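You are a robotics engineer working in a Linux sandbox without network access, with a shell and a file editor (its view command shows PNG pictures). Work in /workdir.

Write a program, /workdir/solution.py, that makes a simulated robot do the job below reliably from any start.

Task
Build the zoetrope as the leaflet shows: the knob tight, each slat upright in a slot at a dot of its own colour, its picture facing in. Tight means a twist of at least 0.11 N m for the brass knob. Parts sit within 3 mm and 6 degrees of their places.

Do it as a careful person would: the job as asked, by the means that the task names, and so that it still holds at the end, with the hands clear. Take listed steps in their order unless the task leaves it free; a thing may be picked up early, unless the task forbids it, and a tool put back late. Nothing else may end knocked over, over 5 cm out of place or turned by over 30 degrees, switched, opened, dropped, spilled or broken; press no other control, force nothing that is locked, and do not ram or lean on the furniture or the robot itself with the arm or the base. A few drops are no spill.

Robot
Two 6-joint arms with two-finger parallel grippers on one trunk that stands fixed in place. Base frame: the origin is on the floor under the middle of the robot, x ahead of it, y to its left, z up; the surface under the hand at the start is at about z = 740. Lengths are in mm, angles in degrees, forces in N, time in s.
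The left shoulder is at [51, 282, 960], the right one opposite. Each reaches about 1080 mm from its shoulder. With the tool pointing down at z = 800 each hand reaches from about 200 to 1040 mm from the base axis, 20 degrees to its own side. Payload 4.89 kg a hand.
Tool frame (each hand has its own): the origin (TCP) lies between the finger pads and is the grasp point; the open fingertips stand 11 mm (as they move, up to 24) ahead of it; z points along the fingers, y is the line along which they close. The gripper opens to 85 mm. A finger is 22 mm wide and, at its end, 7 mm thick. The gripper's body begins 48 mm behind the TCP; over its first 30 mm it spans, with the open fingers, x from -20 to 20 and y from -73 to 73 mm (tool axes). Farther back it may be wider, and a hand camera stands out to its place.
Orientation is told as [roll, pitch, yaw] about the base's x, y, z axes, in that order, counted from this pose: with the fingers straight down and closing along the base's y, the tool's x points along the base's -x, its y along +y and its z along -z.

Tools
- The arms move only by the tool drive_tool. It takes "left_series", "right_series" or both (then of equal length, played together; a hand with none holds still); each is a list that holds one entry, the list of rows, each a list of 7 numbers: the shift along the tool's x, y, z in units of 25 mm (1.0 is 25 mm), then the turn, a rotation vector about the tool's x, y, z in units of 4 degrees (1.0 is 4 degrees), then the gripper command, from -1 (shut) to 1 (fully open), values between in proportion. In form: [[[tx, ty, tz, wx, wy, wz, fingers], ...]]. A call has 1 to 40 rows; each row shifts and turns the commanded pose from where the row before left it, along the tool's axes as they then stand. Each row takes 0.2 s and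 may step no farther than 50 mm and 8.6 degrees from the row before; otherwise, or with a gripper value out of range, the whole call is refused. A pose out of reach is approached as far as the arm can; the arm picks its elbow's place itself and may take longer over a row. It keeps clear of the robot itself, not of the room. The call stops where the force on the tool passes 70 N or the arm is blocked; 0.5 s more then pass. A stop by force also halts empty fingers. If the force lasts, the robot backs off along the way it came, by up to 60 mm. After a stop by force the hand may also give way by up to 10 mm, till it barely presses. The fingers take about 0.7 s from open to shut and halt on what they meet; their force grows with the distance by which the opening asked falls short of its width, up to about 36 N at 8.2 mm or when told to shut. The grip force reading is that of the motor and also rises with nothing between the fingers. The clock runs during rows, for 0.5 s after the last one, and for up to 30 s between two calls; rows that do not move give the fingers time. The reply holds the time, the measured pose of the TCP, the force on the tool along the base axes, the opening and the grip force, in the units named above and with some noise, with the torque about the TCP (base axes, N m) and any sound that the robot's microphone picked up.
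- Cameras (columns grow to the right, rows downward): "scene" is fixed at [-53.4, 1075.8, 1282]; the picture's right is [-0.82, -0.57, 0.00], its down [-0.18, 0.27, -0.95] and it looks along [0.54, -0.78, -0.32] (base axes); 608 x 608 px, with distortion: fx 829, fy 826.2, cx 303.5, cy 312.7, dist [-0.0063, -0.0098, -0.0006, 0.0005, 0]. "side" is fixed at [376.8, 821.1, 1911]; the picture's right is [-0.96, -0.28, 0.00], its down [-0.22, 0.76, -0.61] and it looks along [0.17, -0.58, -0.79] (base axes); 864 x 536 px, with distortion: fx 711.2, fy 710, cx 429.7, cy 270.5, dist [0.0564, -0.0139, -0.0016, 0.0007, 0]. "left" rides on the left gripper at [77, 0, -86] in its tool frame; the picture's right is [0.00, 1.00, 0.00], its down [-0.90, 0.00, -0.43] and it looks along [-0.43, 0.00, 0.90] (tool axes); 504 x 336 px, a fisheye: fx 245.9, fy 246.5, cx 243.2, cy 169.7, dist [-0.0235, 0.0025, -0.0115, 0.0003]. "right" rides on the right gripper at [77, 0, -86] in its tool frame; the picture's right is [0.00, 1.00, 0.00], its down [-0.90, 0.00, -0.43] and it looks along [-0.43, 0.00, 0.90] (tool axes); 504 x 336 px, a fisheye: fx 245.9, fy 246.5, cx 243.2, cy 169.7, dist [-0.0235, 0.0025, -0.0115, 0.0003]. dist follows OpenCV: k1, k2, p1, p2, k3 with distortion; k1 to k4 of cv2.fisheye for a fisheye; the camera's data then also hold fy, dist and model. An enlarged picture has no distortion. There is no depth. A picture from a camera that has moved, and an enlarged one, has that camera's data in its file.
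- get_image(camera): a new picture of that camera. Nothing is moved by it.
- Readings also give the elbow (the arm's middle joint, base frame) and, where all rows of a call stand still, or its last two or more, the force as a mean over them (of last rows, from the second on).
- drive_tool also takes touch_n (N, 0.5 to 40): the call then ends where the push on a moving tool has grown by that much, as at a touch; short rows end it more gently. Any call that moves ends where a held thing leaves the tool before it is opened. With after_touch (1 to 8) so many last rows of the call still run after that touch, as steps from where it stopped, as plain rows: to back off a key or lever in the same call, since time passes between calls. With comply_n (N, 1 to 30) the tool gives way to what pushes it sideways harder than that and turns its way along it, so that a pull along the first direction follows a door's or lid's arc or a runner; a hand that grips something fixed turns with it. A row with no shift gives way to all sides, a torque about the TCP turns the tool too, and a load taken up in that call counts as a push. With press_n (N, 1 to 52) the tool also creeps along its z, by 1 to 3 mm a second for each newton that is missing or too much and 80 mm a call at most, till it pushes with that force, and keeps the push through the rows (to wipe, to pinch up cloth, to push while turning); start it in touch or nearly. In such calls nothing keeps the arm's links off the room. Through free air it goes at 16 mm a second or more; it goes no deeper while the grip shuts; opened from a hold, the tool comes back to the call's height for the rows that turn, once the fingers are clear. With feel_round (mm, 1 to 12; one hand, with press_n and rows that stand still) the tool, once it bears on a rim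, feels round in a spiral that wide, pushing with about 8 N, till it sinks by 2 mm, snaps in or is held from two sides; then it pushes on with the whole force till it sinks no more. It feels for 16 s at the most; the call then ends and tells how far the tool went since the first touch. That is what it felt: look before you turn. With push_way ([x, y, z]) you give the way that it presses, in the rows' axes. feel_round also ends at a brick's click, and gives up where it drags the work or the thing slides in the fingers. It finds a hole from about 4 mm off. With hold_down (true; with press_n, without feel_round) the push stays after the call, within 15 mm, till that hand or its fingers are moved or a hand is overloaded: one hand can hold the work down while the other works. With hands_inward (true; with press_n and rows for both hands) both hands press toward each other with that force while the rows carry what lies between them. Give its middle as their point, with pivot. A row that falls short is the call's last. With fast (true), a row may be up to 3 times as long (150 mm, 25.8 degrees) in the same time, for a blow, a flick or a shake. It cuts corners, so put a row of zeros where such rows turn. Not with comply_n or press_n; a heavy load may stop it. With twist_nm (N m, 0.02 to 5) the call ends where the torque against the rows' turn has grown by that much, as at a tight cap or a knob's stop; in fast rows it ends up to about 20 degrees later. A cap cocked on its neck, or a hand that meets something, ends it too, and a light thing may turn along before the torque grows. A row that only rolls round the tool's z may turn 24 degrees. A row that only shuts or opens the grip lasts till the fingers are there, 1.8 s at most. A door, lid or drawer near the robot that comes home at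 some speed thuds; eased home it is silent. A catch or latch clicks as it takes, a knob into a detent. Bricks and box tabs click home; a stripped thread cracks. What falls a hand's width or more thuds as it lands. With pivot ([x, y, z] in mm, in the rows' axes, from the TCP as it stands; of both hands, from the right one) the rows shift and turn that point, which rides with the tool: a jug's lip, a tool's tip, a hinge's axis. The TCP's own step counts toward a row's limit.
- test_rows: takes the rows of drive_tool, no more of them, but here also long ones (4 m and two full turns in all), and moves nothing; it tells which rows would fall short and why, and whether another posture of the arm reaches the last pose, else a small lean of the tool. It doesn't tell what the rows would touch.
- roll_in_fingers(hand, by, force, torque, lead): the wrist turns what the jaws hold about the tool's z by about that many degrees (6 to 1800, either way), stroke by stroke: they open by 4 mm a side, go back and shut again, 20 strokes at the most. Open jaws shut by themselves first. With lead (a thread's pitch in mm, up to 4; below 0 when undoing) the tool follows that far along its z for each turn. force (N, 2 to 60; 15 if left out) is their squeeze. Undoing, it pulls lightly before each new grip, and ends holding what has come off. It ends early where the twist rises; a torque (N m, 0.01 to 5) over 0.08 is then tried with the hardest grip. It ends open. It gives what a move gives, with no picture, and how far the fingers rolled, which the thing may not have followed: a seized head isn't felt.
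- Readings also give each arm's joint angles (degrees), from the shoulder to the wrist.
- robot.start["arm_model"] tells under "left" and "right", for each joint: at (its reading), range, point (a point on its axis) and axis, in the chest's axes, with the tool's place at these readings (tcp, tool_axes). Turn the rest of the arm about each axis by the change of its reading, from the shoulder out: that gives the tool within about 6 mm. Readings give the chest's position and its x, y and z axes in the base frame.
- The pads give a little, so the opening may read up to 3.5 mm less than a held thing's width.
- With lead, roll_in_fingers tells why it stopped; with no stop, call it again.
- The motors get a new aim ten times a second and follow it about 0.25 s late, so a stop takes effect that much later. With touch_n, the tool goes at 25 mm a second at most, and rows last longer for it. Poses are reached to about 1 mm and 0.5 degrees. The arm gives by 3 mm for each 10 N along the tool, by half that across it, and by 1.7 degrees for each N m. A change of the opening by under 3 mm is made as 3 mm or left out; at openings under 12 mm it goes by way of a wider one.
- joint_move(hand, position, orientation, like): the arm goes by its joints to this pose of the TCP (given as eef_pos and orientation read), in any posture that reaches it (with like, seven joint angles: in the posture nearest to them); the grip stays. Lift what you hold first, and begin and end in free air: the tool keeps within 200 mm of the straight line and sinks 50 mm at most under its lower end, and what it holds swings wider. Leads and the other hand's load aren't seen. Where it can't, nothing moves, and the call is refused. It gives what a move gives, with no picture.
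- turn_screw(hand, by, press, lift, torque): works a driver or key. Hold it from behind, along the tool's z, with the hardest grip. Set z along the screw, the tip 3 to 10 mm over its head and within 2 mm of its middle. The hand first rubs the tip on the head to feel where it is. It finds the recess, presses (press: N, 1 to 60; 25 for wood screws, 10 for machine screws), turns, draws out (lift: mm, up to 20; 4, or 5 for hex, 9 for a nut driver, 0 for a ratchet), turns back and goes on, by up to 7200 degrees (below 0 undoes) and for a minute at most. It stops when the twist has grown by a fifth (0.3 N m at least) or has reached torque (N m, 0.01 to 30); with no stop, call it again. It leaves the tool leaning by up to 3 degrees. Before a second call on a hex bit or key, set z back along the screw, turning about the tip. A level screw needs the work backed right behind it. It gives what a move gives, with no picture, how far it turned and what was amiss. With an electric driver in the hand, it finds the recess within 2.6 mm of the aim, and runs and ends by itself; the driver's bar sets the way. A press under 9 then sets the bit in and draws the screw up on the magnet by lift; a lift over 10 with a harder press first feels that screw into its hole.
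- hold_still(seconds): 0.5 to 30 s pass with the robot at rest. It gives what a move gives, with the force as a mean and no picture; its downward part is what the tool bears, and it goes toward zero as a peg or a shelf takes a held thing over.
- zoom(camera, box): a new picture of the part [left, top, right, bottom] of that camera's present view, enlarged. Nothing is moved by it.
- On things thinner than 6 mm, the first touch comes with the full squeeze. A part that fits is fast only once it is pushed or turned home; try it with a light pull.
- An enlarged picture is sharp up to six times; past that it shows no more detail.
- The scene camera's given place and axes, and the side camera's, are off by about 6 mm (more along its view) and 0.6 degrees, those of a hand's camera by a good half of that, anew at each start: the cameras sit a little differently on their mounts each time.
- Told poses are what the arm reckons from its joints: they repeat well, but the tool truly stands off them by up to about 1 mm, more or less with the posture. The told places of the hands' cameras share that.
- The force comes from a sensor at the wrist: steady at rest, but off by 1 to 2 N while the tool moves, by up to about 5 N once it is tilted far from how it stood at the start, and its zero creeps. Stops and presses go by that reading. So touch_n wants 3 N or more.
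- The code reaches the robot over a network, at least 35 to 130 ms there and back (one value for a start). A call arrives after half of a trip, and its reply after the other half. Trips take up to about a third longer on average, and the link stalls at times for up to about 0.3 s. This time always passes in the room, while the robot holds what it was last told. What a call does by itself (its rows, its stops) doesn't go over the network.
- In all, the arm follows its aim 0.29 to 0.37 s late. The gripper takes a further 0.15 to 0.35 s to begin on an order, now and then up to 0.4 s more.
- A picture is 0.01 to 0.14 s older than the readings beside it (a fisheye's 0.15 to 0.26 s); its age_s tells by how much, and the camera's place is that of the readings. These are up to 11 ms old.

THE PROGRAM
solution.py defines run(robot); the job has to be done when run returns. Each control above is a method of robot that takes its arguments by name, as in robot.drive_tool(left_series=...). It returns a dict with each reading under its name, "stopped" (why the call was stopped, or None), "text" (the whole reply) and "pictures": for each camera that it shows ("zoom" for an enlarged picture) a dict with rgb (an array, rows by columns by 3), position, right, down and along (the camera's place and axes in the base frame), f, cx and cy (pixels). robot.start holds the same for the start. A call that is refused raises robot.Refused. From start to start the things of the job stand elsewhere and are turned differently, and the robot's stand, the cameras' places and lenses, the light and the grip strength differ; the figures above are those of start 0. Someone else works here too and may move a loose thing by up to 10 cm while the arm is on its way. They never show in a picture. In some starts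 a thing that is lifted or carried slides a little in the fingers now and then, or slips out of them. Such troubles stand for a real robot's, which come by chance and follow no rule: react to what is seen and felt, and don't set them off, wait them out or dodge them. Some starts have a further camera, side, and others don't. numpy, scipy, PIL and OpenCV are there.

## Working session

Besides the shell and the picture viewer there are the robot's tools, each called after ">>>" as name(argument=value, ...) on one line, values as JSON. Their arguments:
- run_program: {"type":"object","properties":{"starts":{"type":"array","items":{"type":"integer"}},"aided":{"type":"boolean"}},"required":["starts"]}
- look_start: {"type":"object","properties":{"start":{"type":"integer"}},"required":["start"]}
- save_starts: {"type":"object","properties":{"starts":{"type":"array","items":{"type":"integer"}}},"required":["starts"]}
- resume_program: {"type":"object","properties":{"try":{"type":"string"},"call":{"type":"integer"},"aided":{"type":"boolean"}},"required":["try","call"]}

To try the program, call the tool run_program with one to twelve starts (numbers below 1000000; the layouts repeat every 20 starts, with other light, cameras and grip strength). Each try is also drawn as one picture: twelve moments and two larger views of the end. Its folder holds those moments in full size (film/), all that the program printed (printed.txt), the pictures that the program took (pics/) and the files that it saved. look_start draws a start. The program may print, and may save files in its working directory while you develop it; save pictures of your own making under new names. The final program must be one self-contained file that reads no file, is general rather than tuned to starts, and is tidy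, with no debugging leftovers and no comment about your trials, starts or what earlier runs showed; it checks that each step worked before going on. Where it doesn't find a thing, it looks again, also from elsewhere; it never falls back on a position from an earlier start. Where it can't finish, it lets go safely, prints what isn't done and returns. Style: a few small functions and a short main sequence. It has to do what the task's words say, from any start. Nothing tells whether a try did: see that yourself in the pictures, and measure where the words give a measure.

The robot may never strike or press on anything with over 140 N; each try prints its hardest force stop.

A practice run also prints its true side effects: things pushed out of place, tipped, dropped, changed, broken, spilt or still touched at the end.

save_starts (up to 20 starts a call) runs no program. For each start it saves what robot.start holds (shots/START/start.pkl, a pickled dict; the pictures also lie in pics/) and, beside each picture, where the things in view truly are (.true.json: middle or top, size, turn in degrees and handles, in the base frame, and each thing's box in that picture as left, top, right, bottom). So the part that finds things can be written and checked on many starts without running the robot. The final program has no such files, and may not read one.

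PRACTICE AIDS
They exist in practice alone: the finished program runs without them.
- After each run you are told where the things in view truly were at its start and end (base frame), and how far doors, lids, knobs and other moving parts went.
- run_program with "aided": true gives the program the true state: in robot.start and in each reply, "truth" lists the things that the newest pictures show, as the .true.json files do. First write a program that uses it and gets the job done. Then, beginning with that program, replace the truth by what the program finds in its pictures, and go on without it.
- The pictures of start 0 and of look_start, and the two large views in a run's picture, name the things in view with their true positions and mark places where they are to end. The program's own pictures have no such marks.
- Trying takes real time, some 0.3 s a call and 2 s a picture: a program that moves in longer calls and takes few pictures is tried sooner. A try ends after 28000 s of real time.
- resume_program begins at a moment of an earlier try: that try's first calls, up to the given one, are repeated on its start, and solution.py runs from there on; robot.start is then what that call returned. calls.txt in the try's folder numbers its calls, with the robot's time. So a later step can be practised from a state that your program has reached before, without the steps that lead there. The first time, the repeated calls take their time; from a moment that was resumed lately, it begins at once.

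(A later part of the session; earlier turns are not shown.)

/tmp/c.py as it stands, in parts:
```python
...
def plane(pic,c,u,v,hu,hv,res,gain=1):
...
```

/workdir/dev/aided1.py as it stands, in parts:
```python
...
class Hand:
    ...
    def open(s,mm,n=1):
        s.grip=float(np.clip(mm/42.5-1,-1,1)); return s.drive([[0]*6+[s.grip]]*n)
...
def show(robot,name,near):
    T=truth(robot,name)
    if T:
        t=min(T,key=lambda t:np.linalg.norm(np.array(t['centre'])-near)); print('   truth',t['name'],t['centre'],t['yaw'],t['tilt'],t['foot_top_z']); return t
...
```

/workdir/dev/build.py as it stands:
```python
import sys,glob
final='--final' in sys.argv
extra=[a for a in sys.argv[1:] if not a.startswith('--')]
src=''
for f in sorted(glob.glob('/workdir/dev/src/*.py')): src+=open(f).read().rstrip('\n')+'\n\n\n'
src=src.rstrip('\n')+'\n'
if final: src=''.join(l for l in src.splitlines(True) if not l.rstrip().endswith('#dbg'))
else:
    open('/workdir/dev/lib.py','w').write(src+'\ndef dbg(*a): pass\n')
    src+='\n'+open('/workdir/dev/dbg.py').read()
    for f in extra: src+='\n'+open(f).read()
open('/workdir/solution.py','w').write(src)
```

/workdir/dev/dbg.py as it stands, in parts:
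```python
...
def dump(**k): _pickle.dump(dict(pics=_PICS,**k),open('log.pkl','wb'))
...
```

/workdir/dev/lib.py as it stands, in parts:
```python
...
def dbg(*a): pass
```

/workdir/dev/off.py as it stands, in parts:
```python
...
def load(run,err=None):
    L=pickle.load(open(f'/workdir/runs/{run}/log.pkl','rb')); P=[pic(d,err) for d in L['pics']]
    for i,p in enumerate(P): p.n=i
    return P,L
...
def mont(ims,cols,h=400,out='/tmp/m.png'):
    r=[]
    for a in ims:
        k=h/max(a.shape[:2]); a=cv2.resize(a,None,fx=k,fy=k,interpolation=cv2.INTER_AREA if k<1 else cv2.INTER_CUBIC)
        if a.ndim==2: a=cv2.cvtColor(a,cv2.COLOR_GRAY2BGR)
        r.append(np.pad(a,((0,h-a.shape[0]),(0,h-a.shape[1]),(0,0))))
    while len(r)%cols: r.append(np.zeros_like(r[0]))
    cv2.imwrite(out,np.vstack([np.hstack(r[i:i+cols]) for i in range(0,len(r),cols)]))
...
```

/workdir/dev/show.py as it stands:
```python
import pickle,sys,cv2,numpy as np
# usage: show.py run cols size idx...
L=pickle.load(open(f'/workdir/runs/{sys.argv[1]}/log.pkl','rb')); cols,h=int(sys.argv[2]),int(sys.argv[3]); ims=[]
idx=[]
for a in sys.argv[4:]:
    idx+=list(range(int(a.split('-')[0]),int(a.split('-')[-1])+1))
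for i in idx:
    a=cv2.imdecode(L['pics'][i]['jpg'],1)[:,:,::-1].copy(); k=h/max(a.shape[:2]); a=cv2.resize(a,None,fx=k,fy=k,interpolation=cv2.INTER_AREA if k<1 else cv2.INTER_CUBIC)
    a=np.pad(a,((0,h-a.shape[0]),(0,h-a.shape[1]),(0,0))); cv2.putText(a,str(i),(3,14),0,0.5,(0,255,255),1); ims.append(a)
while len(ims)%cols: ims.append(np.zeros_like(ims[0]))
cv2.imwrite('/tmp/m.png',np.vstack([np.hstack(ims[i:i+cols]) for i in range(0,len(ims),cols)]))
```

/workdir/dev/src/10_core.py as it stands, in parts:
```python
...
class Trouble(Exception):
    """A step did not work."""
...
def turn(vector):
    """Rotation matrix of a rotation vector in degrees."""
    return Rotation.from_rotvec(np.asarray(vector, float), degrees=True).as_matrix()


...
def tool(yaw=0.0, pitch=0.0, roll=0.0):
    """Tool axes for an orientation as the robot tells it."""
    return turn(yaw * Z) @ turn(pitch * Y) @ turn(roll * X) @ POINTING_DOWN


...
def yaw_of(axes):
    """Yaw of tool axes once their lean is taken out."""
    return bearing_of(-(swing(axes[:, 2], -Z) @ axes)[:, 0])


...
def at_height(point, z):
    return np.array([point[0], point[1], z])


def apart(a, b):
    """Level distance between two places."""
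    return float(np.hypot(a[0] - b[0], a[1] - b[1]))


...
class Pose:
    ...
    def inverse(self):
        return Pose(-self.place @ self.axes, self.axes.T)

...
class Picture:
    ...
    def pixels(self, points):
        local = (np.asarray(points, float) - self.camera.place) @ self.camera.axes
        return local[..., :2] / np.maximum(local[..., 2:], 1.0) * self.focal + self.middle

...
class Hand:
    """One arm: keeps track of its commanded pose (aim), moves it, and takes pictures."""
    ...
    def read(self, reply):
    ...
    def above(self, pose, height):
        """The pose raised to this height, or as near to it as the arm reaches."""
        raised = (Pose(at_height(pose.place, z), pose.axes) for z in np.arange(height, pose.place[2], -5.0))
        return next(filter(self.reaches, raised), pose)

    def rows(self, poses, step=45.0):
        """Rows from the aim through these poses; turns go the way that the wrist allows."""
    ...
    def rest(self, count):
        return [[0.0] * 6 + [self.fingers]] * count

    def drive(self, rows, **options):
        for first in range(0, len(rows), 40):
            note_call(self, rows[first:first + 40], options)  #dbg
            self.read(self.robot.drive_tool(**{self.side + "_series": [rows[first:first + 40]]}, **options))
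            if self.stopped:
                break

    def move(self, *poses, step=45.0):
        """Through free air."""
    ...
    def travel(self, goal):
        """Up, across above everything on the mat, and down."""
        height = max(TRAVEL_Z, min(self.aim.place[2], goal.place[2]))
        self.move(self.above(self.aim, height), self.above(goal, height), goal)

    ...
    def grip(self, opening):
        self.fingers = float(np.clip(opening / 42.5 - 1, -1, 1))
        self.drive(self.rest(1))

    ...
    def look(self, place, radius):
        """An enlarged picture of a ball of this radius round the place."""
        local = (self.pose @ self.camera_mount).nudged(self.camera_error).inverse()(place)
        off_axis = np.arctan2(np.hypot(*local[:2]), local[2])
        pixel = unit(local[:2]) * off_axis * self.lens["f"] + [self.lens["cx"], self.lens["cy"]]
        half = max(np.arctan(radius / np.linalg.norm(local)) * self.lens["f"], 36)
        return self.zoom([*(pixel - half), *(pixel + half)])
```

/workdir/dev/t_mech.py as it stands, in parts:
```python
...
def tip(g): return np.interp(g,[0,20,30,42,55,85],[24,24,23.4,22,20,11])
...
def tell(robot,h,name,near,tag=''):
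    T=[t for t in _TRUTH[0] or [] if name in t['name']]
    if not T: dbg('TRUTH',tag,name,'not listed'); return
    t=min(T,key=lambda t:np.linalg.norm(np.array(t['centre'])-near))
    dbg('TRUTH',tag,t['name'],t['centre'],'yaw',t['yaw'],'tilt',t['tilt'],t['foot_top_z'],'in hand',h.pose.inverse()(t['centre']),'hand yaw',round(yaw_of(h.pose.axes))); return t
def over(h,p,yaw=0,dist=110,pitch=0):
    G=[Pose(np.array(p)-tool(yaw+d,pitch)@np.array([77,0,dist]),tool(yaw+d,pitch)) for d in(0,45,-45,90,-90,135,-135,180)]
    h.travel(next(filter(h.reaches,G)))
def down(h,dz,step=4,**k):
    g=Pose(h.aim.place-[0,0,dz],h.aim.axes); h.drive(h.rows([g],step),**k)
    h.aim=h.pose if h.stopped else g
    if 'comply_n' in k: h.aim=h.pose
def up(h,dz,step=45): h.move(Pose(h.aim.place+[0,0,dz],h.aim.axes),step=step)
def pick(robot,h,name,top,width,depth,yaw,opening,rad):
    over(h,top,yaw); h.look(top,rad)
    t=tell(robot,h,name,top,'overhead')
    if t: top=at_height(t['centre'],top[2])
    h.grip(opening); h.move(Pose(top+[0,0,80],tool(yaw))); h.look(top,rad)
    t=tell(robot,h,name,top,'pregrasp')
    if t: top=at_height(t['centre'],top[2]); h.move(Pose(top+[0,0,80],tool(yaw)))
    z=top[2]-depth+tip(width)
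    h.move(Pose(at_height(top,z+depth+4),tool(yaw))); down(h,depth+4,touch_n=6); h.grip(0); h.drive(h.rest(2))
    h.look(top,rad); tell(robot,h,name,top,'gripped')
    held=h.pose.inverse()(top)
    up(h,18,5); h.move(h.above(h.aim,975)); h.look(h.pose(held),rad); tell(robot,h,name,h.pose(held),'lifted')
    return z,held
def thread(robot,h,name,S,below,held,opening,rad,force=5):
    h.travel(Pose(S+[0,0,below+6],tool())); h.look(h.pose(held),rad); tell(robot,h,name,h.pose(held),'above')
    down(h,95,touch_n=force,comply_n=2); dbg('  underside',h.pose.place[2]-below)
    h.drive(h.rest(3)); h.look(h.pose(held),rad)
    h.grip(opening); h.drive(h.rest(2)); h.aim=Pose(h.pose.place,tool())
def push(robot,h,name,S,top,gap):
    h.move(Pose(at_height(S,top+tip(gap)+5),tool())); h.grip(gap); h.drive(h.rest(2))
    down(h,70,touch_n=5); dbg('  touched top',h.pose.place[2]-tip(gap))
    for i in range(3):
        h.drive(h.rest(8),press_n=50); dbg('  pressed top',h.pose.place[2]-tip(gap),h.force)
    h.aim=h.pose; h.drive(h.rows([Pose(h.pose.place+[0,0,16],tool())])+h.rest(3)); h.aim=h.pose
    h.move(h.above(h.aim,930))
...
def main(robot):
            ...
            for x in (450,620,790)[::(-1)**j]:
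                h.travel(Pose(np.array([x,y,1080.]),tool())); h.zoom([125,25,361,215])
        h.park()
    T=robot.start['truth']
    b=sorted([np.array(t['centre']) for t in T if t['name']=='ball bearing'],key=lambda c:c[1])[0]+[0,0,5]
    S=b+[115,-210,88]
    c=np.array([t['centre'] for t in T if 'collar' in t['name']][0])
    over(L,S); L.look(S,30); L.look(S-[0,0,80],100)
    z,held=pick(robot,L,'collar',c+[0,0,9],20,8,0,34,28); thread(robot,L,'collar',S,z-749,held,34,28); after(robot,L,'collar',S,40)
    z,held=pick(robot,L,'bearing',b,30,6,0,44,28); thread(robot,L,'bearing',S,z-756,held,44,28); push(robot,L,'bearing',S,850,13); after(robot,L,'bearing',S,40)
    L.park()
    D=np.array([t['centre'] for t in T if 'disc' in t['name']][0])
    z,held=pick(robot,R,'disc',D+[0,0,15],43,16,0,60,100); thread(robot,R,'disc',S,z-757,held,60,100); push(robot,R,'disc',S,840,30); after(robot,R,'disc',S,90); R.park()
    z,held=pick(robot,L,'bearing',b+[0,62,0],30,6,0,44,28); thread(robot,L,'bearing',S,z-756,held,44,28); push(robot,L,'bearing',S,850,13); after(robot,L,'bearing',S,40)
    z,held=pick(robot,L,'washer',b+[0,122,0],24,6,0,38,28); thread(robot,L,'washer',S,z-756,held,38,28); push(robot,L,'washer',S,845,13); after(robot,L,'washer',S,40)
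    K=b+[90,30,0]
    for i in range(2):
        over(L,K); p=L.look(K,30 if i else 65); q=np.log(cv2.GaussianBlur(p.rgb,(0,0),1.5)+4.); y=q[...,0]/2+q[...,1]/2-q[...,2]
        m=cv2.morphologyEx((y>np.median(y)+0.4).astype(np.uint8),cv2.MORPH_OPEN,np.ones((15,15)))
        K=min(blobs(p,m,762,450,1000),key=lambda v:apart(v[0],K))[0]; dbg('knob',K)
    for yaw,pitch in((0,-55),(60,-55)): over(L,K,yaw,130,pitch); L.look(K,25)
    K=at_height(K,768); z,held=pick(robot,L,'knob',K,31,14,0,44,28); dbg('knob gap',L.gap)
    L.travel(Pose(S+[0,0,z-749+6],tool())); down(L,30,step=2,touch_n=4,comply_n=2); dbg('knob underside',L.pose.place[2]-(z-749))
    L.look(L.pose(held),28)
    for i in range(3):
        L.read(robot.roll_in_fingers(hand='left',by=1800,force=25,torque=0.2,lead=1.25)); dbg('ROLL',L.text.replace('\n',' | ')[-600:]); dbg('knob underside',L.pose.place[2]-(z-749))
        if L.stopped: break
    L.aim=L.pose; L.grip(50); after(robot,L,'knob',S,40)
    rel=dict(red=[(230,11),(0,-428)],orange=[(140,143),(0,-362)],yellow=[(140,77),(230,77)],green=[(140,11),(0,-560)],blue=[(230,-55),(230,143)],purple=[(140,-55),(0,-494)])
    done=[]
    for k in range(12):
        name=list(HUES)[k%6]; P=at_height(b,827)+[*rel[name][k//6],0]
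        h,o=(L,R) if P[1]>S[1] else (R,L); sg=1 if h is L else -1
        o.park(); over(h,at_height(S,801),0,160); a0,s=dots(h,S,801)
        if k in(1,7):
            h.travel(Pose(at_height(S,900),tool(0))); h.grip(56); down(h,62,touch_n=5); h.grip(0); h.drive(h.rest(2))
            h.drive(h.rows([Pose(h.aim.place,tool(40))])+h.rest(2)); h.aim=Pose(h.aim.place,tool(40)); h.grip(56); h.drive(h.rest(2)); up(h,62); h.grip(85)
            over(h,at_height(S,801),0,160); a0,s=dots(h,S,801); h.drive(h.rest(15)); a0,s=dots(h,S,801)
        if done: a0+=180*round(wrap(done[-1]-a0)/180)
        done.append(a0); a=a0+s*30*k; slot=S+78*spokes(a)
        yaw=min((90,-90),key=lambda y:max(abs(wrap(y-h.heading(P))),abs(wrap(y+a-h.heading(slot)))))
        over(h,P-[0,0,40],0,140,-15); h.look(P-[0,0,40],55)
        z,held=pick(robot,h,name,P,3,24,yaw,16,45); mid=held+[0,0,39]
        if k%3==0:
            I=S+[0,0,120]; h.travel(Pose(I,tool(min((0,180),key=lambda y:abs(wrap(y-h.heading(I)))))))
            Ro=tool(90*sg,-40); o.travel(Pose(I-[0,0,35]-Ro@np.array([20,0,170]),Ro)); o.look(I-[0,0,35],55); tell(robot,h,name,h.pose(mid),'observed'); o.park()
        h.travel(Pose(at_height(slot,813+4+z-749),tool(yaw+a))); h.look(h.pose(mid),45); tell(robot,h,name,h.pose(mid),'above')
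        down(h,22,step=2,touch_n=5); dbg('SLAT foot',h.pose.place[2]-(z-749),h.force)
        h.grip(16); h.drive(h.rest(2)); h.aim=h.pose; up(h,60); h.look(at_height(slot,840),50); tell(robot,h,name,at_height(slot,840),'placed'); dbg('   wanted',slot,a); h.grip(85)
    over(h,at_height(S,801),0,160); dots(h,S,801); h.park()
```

View /tmp/m.png

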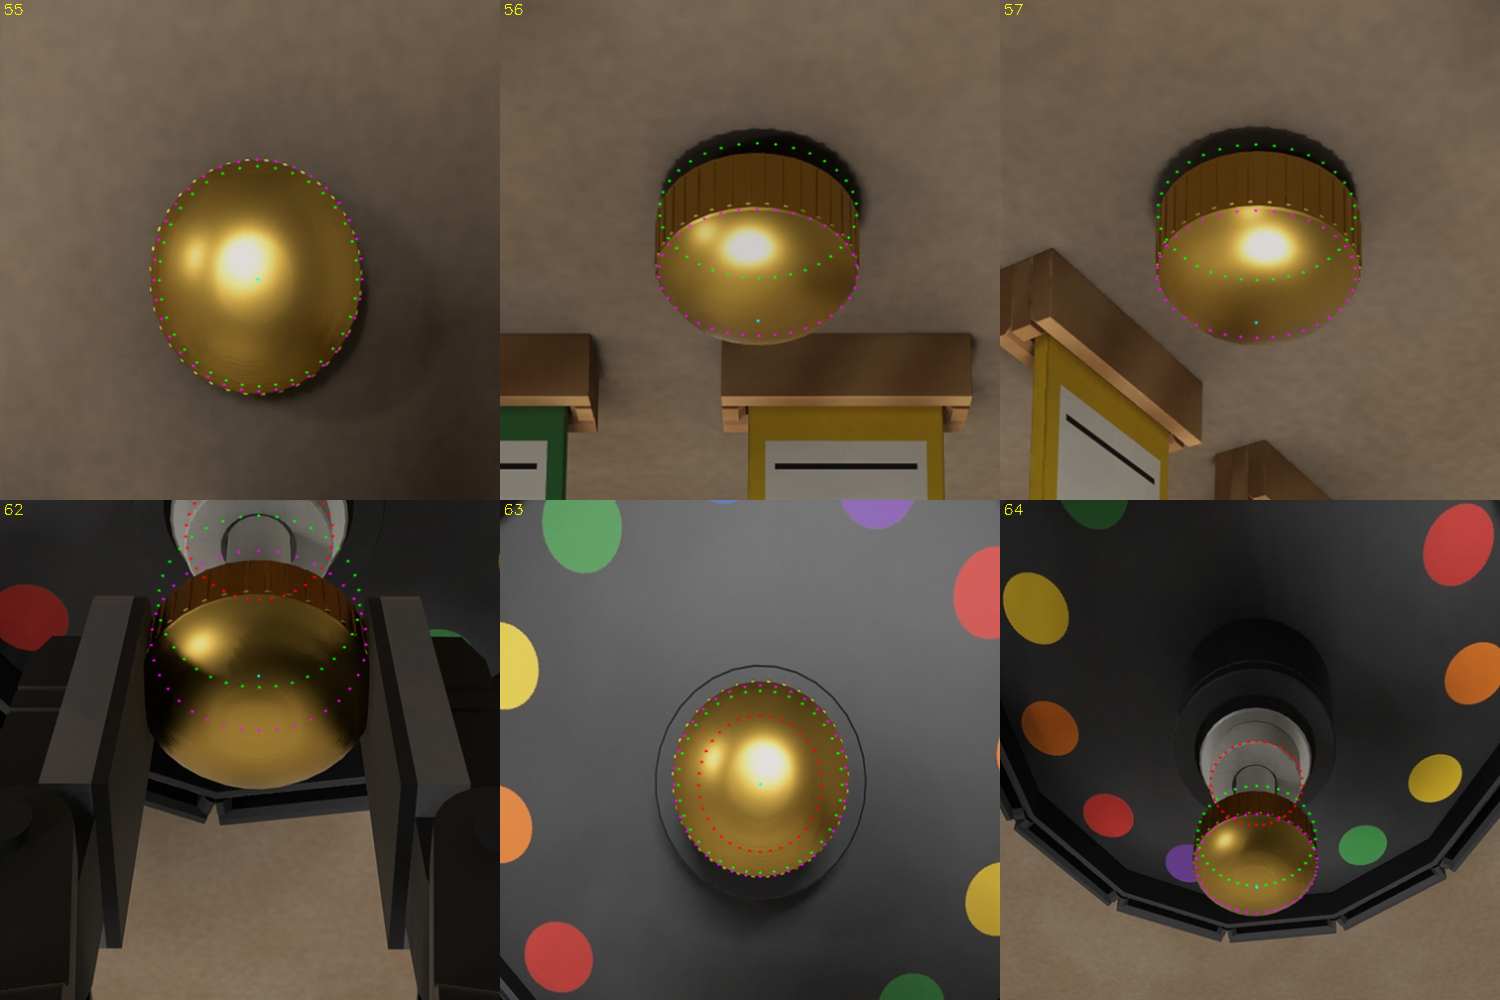

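```bash
cd /workdir
python - <<'E'
p='dev/t_mech.py'; s=open(p).read()
a=s.index('def pick('); b=s.index('def thread(')
s=s[:a]+'''def pick(robot,h,name,top,width,depth,yaw,opening,rad):
  for attempt in range(3):
    def fresh(tag,top):
        t=tell(robot,h,name,top,tag)
        return at_height(t['centre'],top[2]) if t and apart(t['centre'],top)<(15 if width==3 or 'bear' in name else 150) else top
    over(h,top,yaw); h.look(top,rad if not attempt else 130); top=fresh('overhead',top)
    h.grip(opening); z=top[2]-depth+tip(width)
    h.travel(Pose(at_height(top,z+depth+6),tool(yaw))); h.look(top,rad)
    if apart(fresh('pregrasp',top),top)>3: dbg('MOVED'); top=fresh('',top); continue
    down(h,depth+6,touch_n=6); h.grip(0); h.drive(h.rest(2))
    h.look(top,rad); tell(robot,h,name,top,'gripped')
    if abs(h.gap-width)>2.5: dbg('MISSED',h.gap); h.grip(opening); continue
    held=h.pose.inverse()(top)
    up(h,18,5); h.move(h.above(h.aim,975)); h.look(h.pose(held),rad); tell(robot,h,name,h.pose(held),'lifted')
    return z,held
  raise Trouble('pick')
'''+s[b:]
s=s.replace("c+[0,0,9],20,8,0","c+[0,0,9],20,11,0").replace("b,30,6,0","b,30,11,0").replace("b+[0,62,0],30,6","b+[0,62,0],30,11").replace("b+[0,122,0],24,6","b+[0,122,0],24,10").replace("K,31,14,0","K,29,17,0")
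s=s.replace("push(robot,R,'disc',S,840,30); ","").replace("    down(h,95,touch_n=force,comply_n=2)","    down(h,83,touch_n=force,comply_n=2)")
s=s.replace("for i in range(3):\n        h.drive(h.rest(8),press_n=50)","for i in range(2):\n        h.drive(h.rest(12),press_n=50)").replace("push(robot,L,'washer',S,845,13); ","")
s=s.replace("    for yaw,pitch in((0,-55),(60,-55)): over(L,K,yaw,130,pitch); L.look(K,25)\n","")
a=s.index("    for i in range(3):\n        L.read"); b=s.index("    L.aim=L.pose; L.grip(50)")
s=s[:a]+'''    z0=L.pose.place[2]; total=0
    for i in range(8):
        r=robot.roll_in_fingers(hand='left',by=600,force=25,torque=0.16,lead=1.25); L.read(r); total+=r['fingers rolled'] if 'fingers rolled' in r else 600; dbg('ROLL',total,L.pose.place[2]-z0,L.stopped,[k for k in r if not k.startswith(('left','right'))] if i==0 else '')
        L.fingers=L.gap/42.5-1; L.aim=L.pose; L.move(Pose(at_height(L.pose.place,z0-min(8.4,total/360*1.25)),tool()))
        if r['stopped']: break
    L.grip(0); L.drive(L.rest(3))
    for i in range(8):
        g=Pose(L.aim.place,turn(-2*Z)@L.aim.axes); L.drive(L.rows([g])+L.rest(3)); L.aim=g; dbg('TWIST',yaw_of(L.pose.axes),L.torque)
        if abs(L.torque[2])>0.24: break
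    L.grip(45); L.drive(L.rest(3)); dbg('TWIST open',L.torque)
'''+s[b:]
s=s.replace("down(h,22,step=2,touch_n=5)","down(h,18,step=2,touch_n=4)").replace("if k%3==0:","if k%6==0:")
s=s.replace("h.grip(56); down(h,62,touch_n=5)","h.grip(56); down(h,62,touch_n=5)")
open(p,'w').write(s)
E
python dev/build.py dev/t_mech.py
```

```text
(no output)
```

>>> run_program(starts=[23], aided=true)

```text
start 23: the program crashed; ended at 65 s after 44 calls; force stops 1, the hardest at 239 N; side effects: zo slat1 is still touched; picture: runs/013_start23/film.png
truly, at the start (base frame, mm): brass collar middle [524.0, -208.0, 758.0], turned 11.0 degrees; ball bearing middle [525.0, 100.0, 760.0], turned -90.0 degrees; ball bearing middle [525.0, 162.0, 760.0], turned -90.0 degrees; thick nylon washer middle [525.0, 222.0, 760.0], turned -90.0 degrees; black drum disc middle [688.0, -448.0, 770.0], turned -54.0 degrees; red slat middle [755.0, 111.0, 788.0], turned -90.0 degrees; orange slat middle [525.0, -262.0, 788.0], turned -90.0 degrees; yellow slat middle [665.0, 177.0, 788.0], turned -90.0 degrees; green slat middle [525.0, -460.0, 788.0], turned -90.0 degrees; blue slat middle [755.0, 243.0, 788.0], turned -90.0 degrees; purple slat middle [665.0, 45.0, 788.0], turned -90.0 degrees; red slat middle [525.0, -328.0, 788.0], turned -90.0 degrees; orange slat middle [665.0, 243.0, 788.0], turned -90.0 degrees; yellow slat middle [755.0, 177.0, 788.0], turned -90.0 degrees; green slat middle [665.0, 111.0, 788.0], turned -90.0 degrees; blue slat middle [755.0, 45.0, 788.0], turned -90.0 degrees
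truly, at the end (base frame, mm): brass collar middle [524.0, -208.0, 758.0], turned 11.0 degrees; ball bearing middle [525.0, 100.0, 760.0], turned -90.0 degrees; ball bearing middle [525.0, 162.0, 760.0], turned -90.0 degrees; thick nylon washer middle [525.0, 222.0, 760.0], turned -90.0 degrees; black drum disc middle [688.0, -448.0, 770.0], turned -54.0 degrees; red slat middle [755.0, 111.0, 788.0], turned -90.0 degrees; orange slat middle [523.0, -262.0, 788.0], turned -90.0 degrees; yellow slat middle [665.0, 177.0, 788.0], turned -90.0 degrees; green slat middle [525.0, -460.0, 788.0], turned -90.0 degrees; blue slat middle [755.0, 243.0, 788.0], turned -90.0 degrees; purple slat middle [665.0, 45.0, 788.0], turned -90.0 degrees; red slat middle [525.0, -328.0, 788.0], turned -90.0 degrees; orange slat middle [665.0, 243.0, 788.0], turned -90.0 degrees; yellow slat middle [755.0, 177.0, 788.0], turned -90.0 degrees; green slat middle [665.0, 111.0, 788.0], turned -90.0 degrees; blue slat middle [755.0, 45.0, 788.0], turned -90.0 degrees
Traceback (most recent call last):
  File "solution.py", line 346, in run
    try: main(robot)
         ~~~~^^^^^^^
  File "solution.py", line 360, in main
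    z,held=pick(robot,L,'collar',c+[0,0,9],20,11,0,34,28); thread(robot,L,'collar',S,z-749,held,34,28); after(robot,L,'collar',S,40)
           ~~~~^^^^^^^^^^^^^^^^^^^^^^^^^^^^^^^^^^^^^^^^^^
  File "solution.py", line 307, in pick
    h.travel(Pose(at_height(top,z+depth+6),tool(yaw))); h.look(top,rad)
    ~~~~~~~~^^^^^^^^^^^^^^^^^^^^^^^^^^^^^^^^^^^^^^^^^^
  File "solution.py", line 234, in travel
    self.move(self.above(self.aim, height), self.above(goal, height), goal)
    ~~~~~~~~~^^^^^^^^^^^^^^^^^^^^^^^^^^^^^^^^^^^^^^^^^^^^^^^^^^^^^^^^^^^^^^
  File "solution.py", line 229, in move
    raise Trouble(f"the {self.side} hand did not get to {np.round(poses[-1].place)}")
<run_path>.Trouble: the left hand did not get to [ 524. -208.  797.]
```

```bash
cd /workdir && tail -3 runs/013_start23/debug.txt | cut -c1-500; cat > dev/t_grip.py <<'E'
def run(robot):
    L,R=Hand(robot,'left'),Hand(robot,'right')
    I=np.array([520.,150,1000])
    for yaw in(90,0):
        L.move(Pose(I,tool(yaw)))
        Ro=tool(90,-64.5); R.move(Pose(I+[0,0,45]-Ro@np.array([77-0.477*350,0,264]),Ro))
        for g in((16,34,56,85) if yaw else (34,)):
            L.grip(g); L.drive(L.rest(2)); p=R.look(I+[0,0,45],100); _PICS[-1]['other']=(L.pose.place,L.pose.axes,L.gap)
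    dump()
E
python dev/build.py dev/t_grip.py
```

```text
61.1 TRUTH overhead brass collar [524.0, -208.0, 758.0] yaw 11.0 tilt 0 [749.0, 767.0] in hand [ 7.6390e+01 -1.1000e-01  1.1784e+02] hand yaw 0
62.1    . l 1 rows  [600.6, -209.1, 875.8] [0.7, 0.1, 0.1] gap 33.8 F [0.3, -0.2, 0.3] T [0.01, 0.04, 0.04]  
64.8    . l 11 rows  [523.7, -207.9, 809.8] [0.1, 0.5, 0.2] gap 33.8 F [-0.3, 0.5, -0.3] T [-0.1, -0.03, 0.03] stopped in row 11 (left hand): the force on the tool passed its limit at 239 N (the readings are from after th stops so far: 1, the hardest at 239 N
```

>>> run_program(starts=[23], aided=true)

```text
start 23: the program ran to its end; ended at 27 s after 19 calls; force stops 0; side effects: none; picture: runs/014_start23/film.png
truly, at the start (base frame, mm): brass collar middle [524.0, -208.0, 758.0], turned 11.0 degrees; ball bearing middle [525.0, 100.0, 760.0], turned -90.0 degrees; ball bearing middle [525.0, 162.0, 760.0], turned -90.0 degrees; thick nylon washer middle [525.0, 222.0, 760.0], turned -90.0 degrees; black drum disc middle [688.0, -448.0, 770.0], turned -54.0 degrees; red slat middle [755.0, 111.0, 788.0], turned -90.0 degrees; orange slat middle [525.0, -262.0, 788.0], turned -90.0 degrees; yellow slat middle [665.0, 177.0, 788.0], turned -90.0 degrees; green slat middle [525.0, -460.0, 788.0], turned -90.0 degrees; blue slat middle [755.0, 243.0, 788.0], turned -90.0 degrees; purple slat middle [665.0, 45.0, 788.0], turned -90.0 degrees; red slat middle [525.0, -328.0, 788.0], turned -90.0 degrees; orange slat middle [665.0, 243.0, 788.0], turned -90.0 degrees; yellow slat middle [755.0, 177.0, 788.0], turned -90.0 degrees; green slat middle [665.0, 111.0, 788.0], turned -90.0 degrees; blue slat middle [755.0, 45.0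, 788.0], turned -90.0 degrees
truly, at the end (base frame, mm): brass collar middle [524.0, -208.0, 758.0], turned 11.0 degrees; ball bearing middle [525.0, 100.0, 760.0], turned -90.0 degrees; ball bearing middle [525.0, 162.0, 760.0], turned -90.0 degrees; thick nylon washer middle [525.0, 222.0, 760.0], turned -90.0 degrees; black drum disc middle [688.0, -448.0, 770.0], turned -54.0 degrees; red slat middle [755.0, 111.0, 788.0], turned -90.0 degrees; orange slat middle [525.0, -262.0, 788.0], turned -90.0 degrees; yellow slat middle [665.0, 177.0, 788.0], turned -90.0 degrees; green slat middle [525.0, -460.0, 788.0], turned -90.0 degrees; blue slat middle [755.0, 243.0, 788.0], turned -90.0 degrees; purple slat middle [665.0, 45.0, 788.0], turned -90.0 degrees; red slat middle [525.0, -328.0, 788.0], turned -90.0 degrees; orange slat middle [665.0, 243.0, 788.0], turned -90.0 degrees; yellow slat middle [755.0, 177.0, 788.0], turned -90.0 degrees; green slat middle [665.0, 111.0, 788.0], turned -90.0 degrees; blue slat middle [755.0, 45.0, 788.0], turned -90.0 degrees
```

```bash
cd /workdir && python - <<'E'
import sys; sys.path.insert(0,'dev'); from off import *
P,L=load('014_start23'); ims=[]
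for p,d in zip(P,L['pics']):
    o=Pose(*d['other'][:2]); g=d['other'][2]; ax=Y if p.n<4 else X
    u,v=np.meshgrid(np.arange(-90,90,.4),np.arange(-130,50,.4))
    px=p.pixels(o(u[...,None]*ax+v[...,None]*Z)).astype(np.float32)
    a=cv2.remap(p.rgb[:,:,::-1].copy(),px[...,0],px[...,1],1); a=np.uint8(255*(a/255.)**.6)
    for k in range(-80,81,20): cv2.line(a,(int((k+90)/.4),0),(int((k+90)/.4),450),(0,255,0),1); cv2.putText(a,str(k),(int((k+90)/.4)+2,445),0,.35,(0,0,255))
    for k in range(-120,41,20): cv2.line(a,(0,int((k+130)/.4)),(450,int((k+130)/.4)),(0,255,0),1); cv2.putText(a,str(k),(2,int((k+130)/.4)-2),0,.35,(0,0,255))
    cv2.putText(a,'gap %.0f'%g,(200,14),0,.5,(0,0,255)); ims.append(a)
mont(ims,3,450)
E
```

```text
(no output)
```

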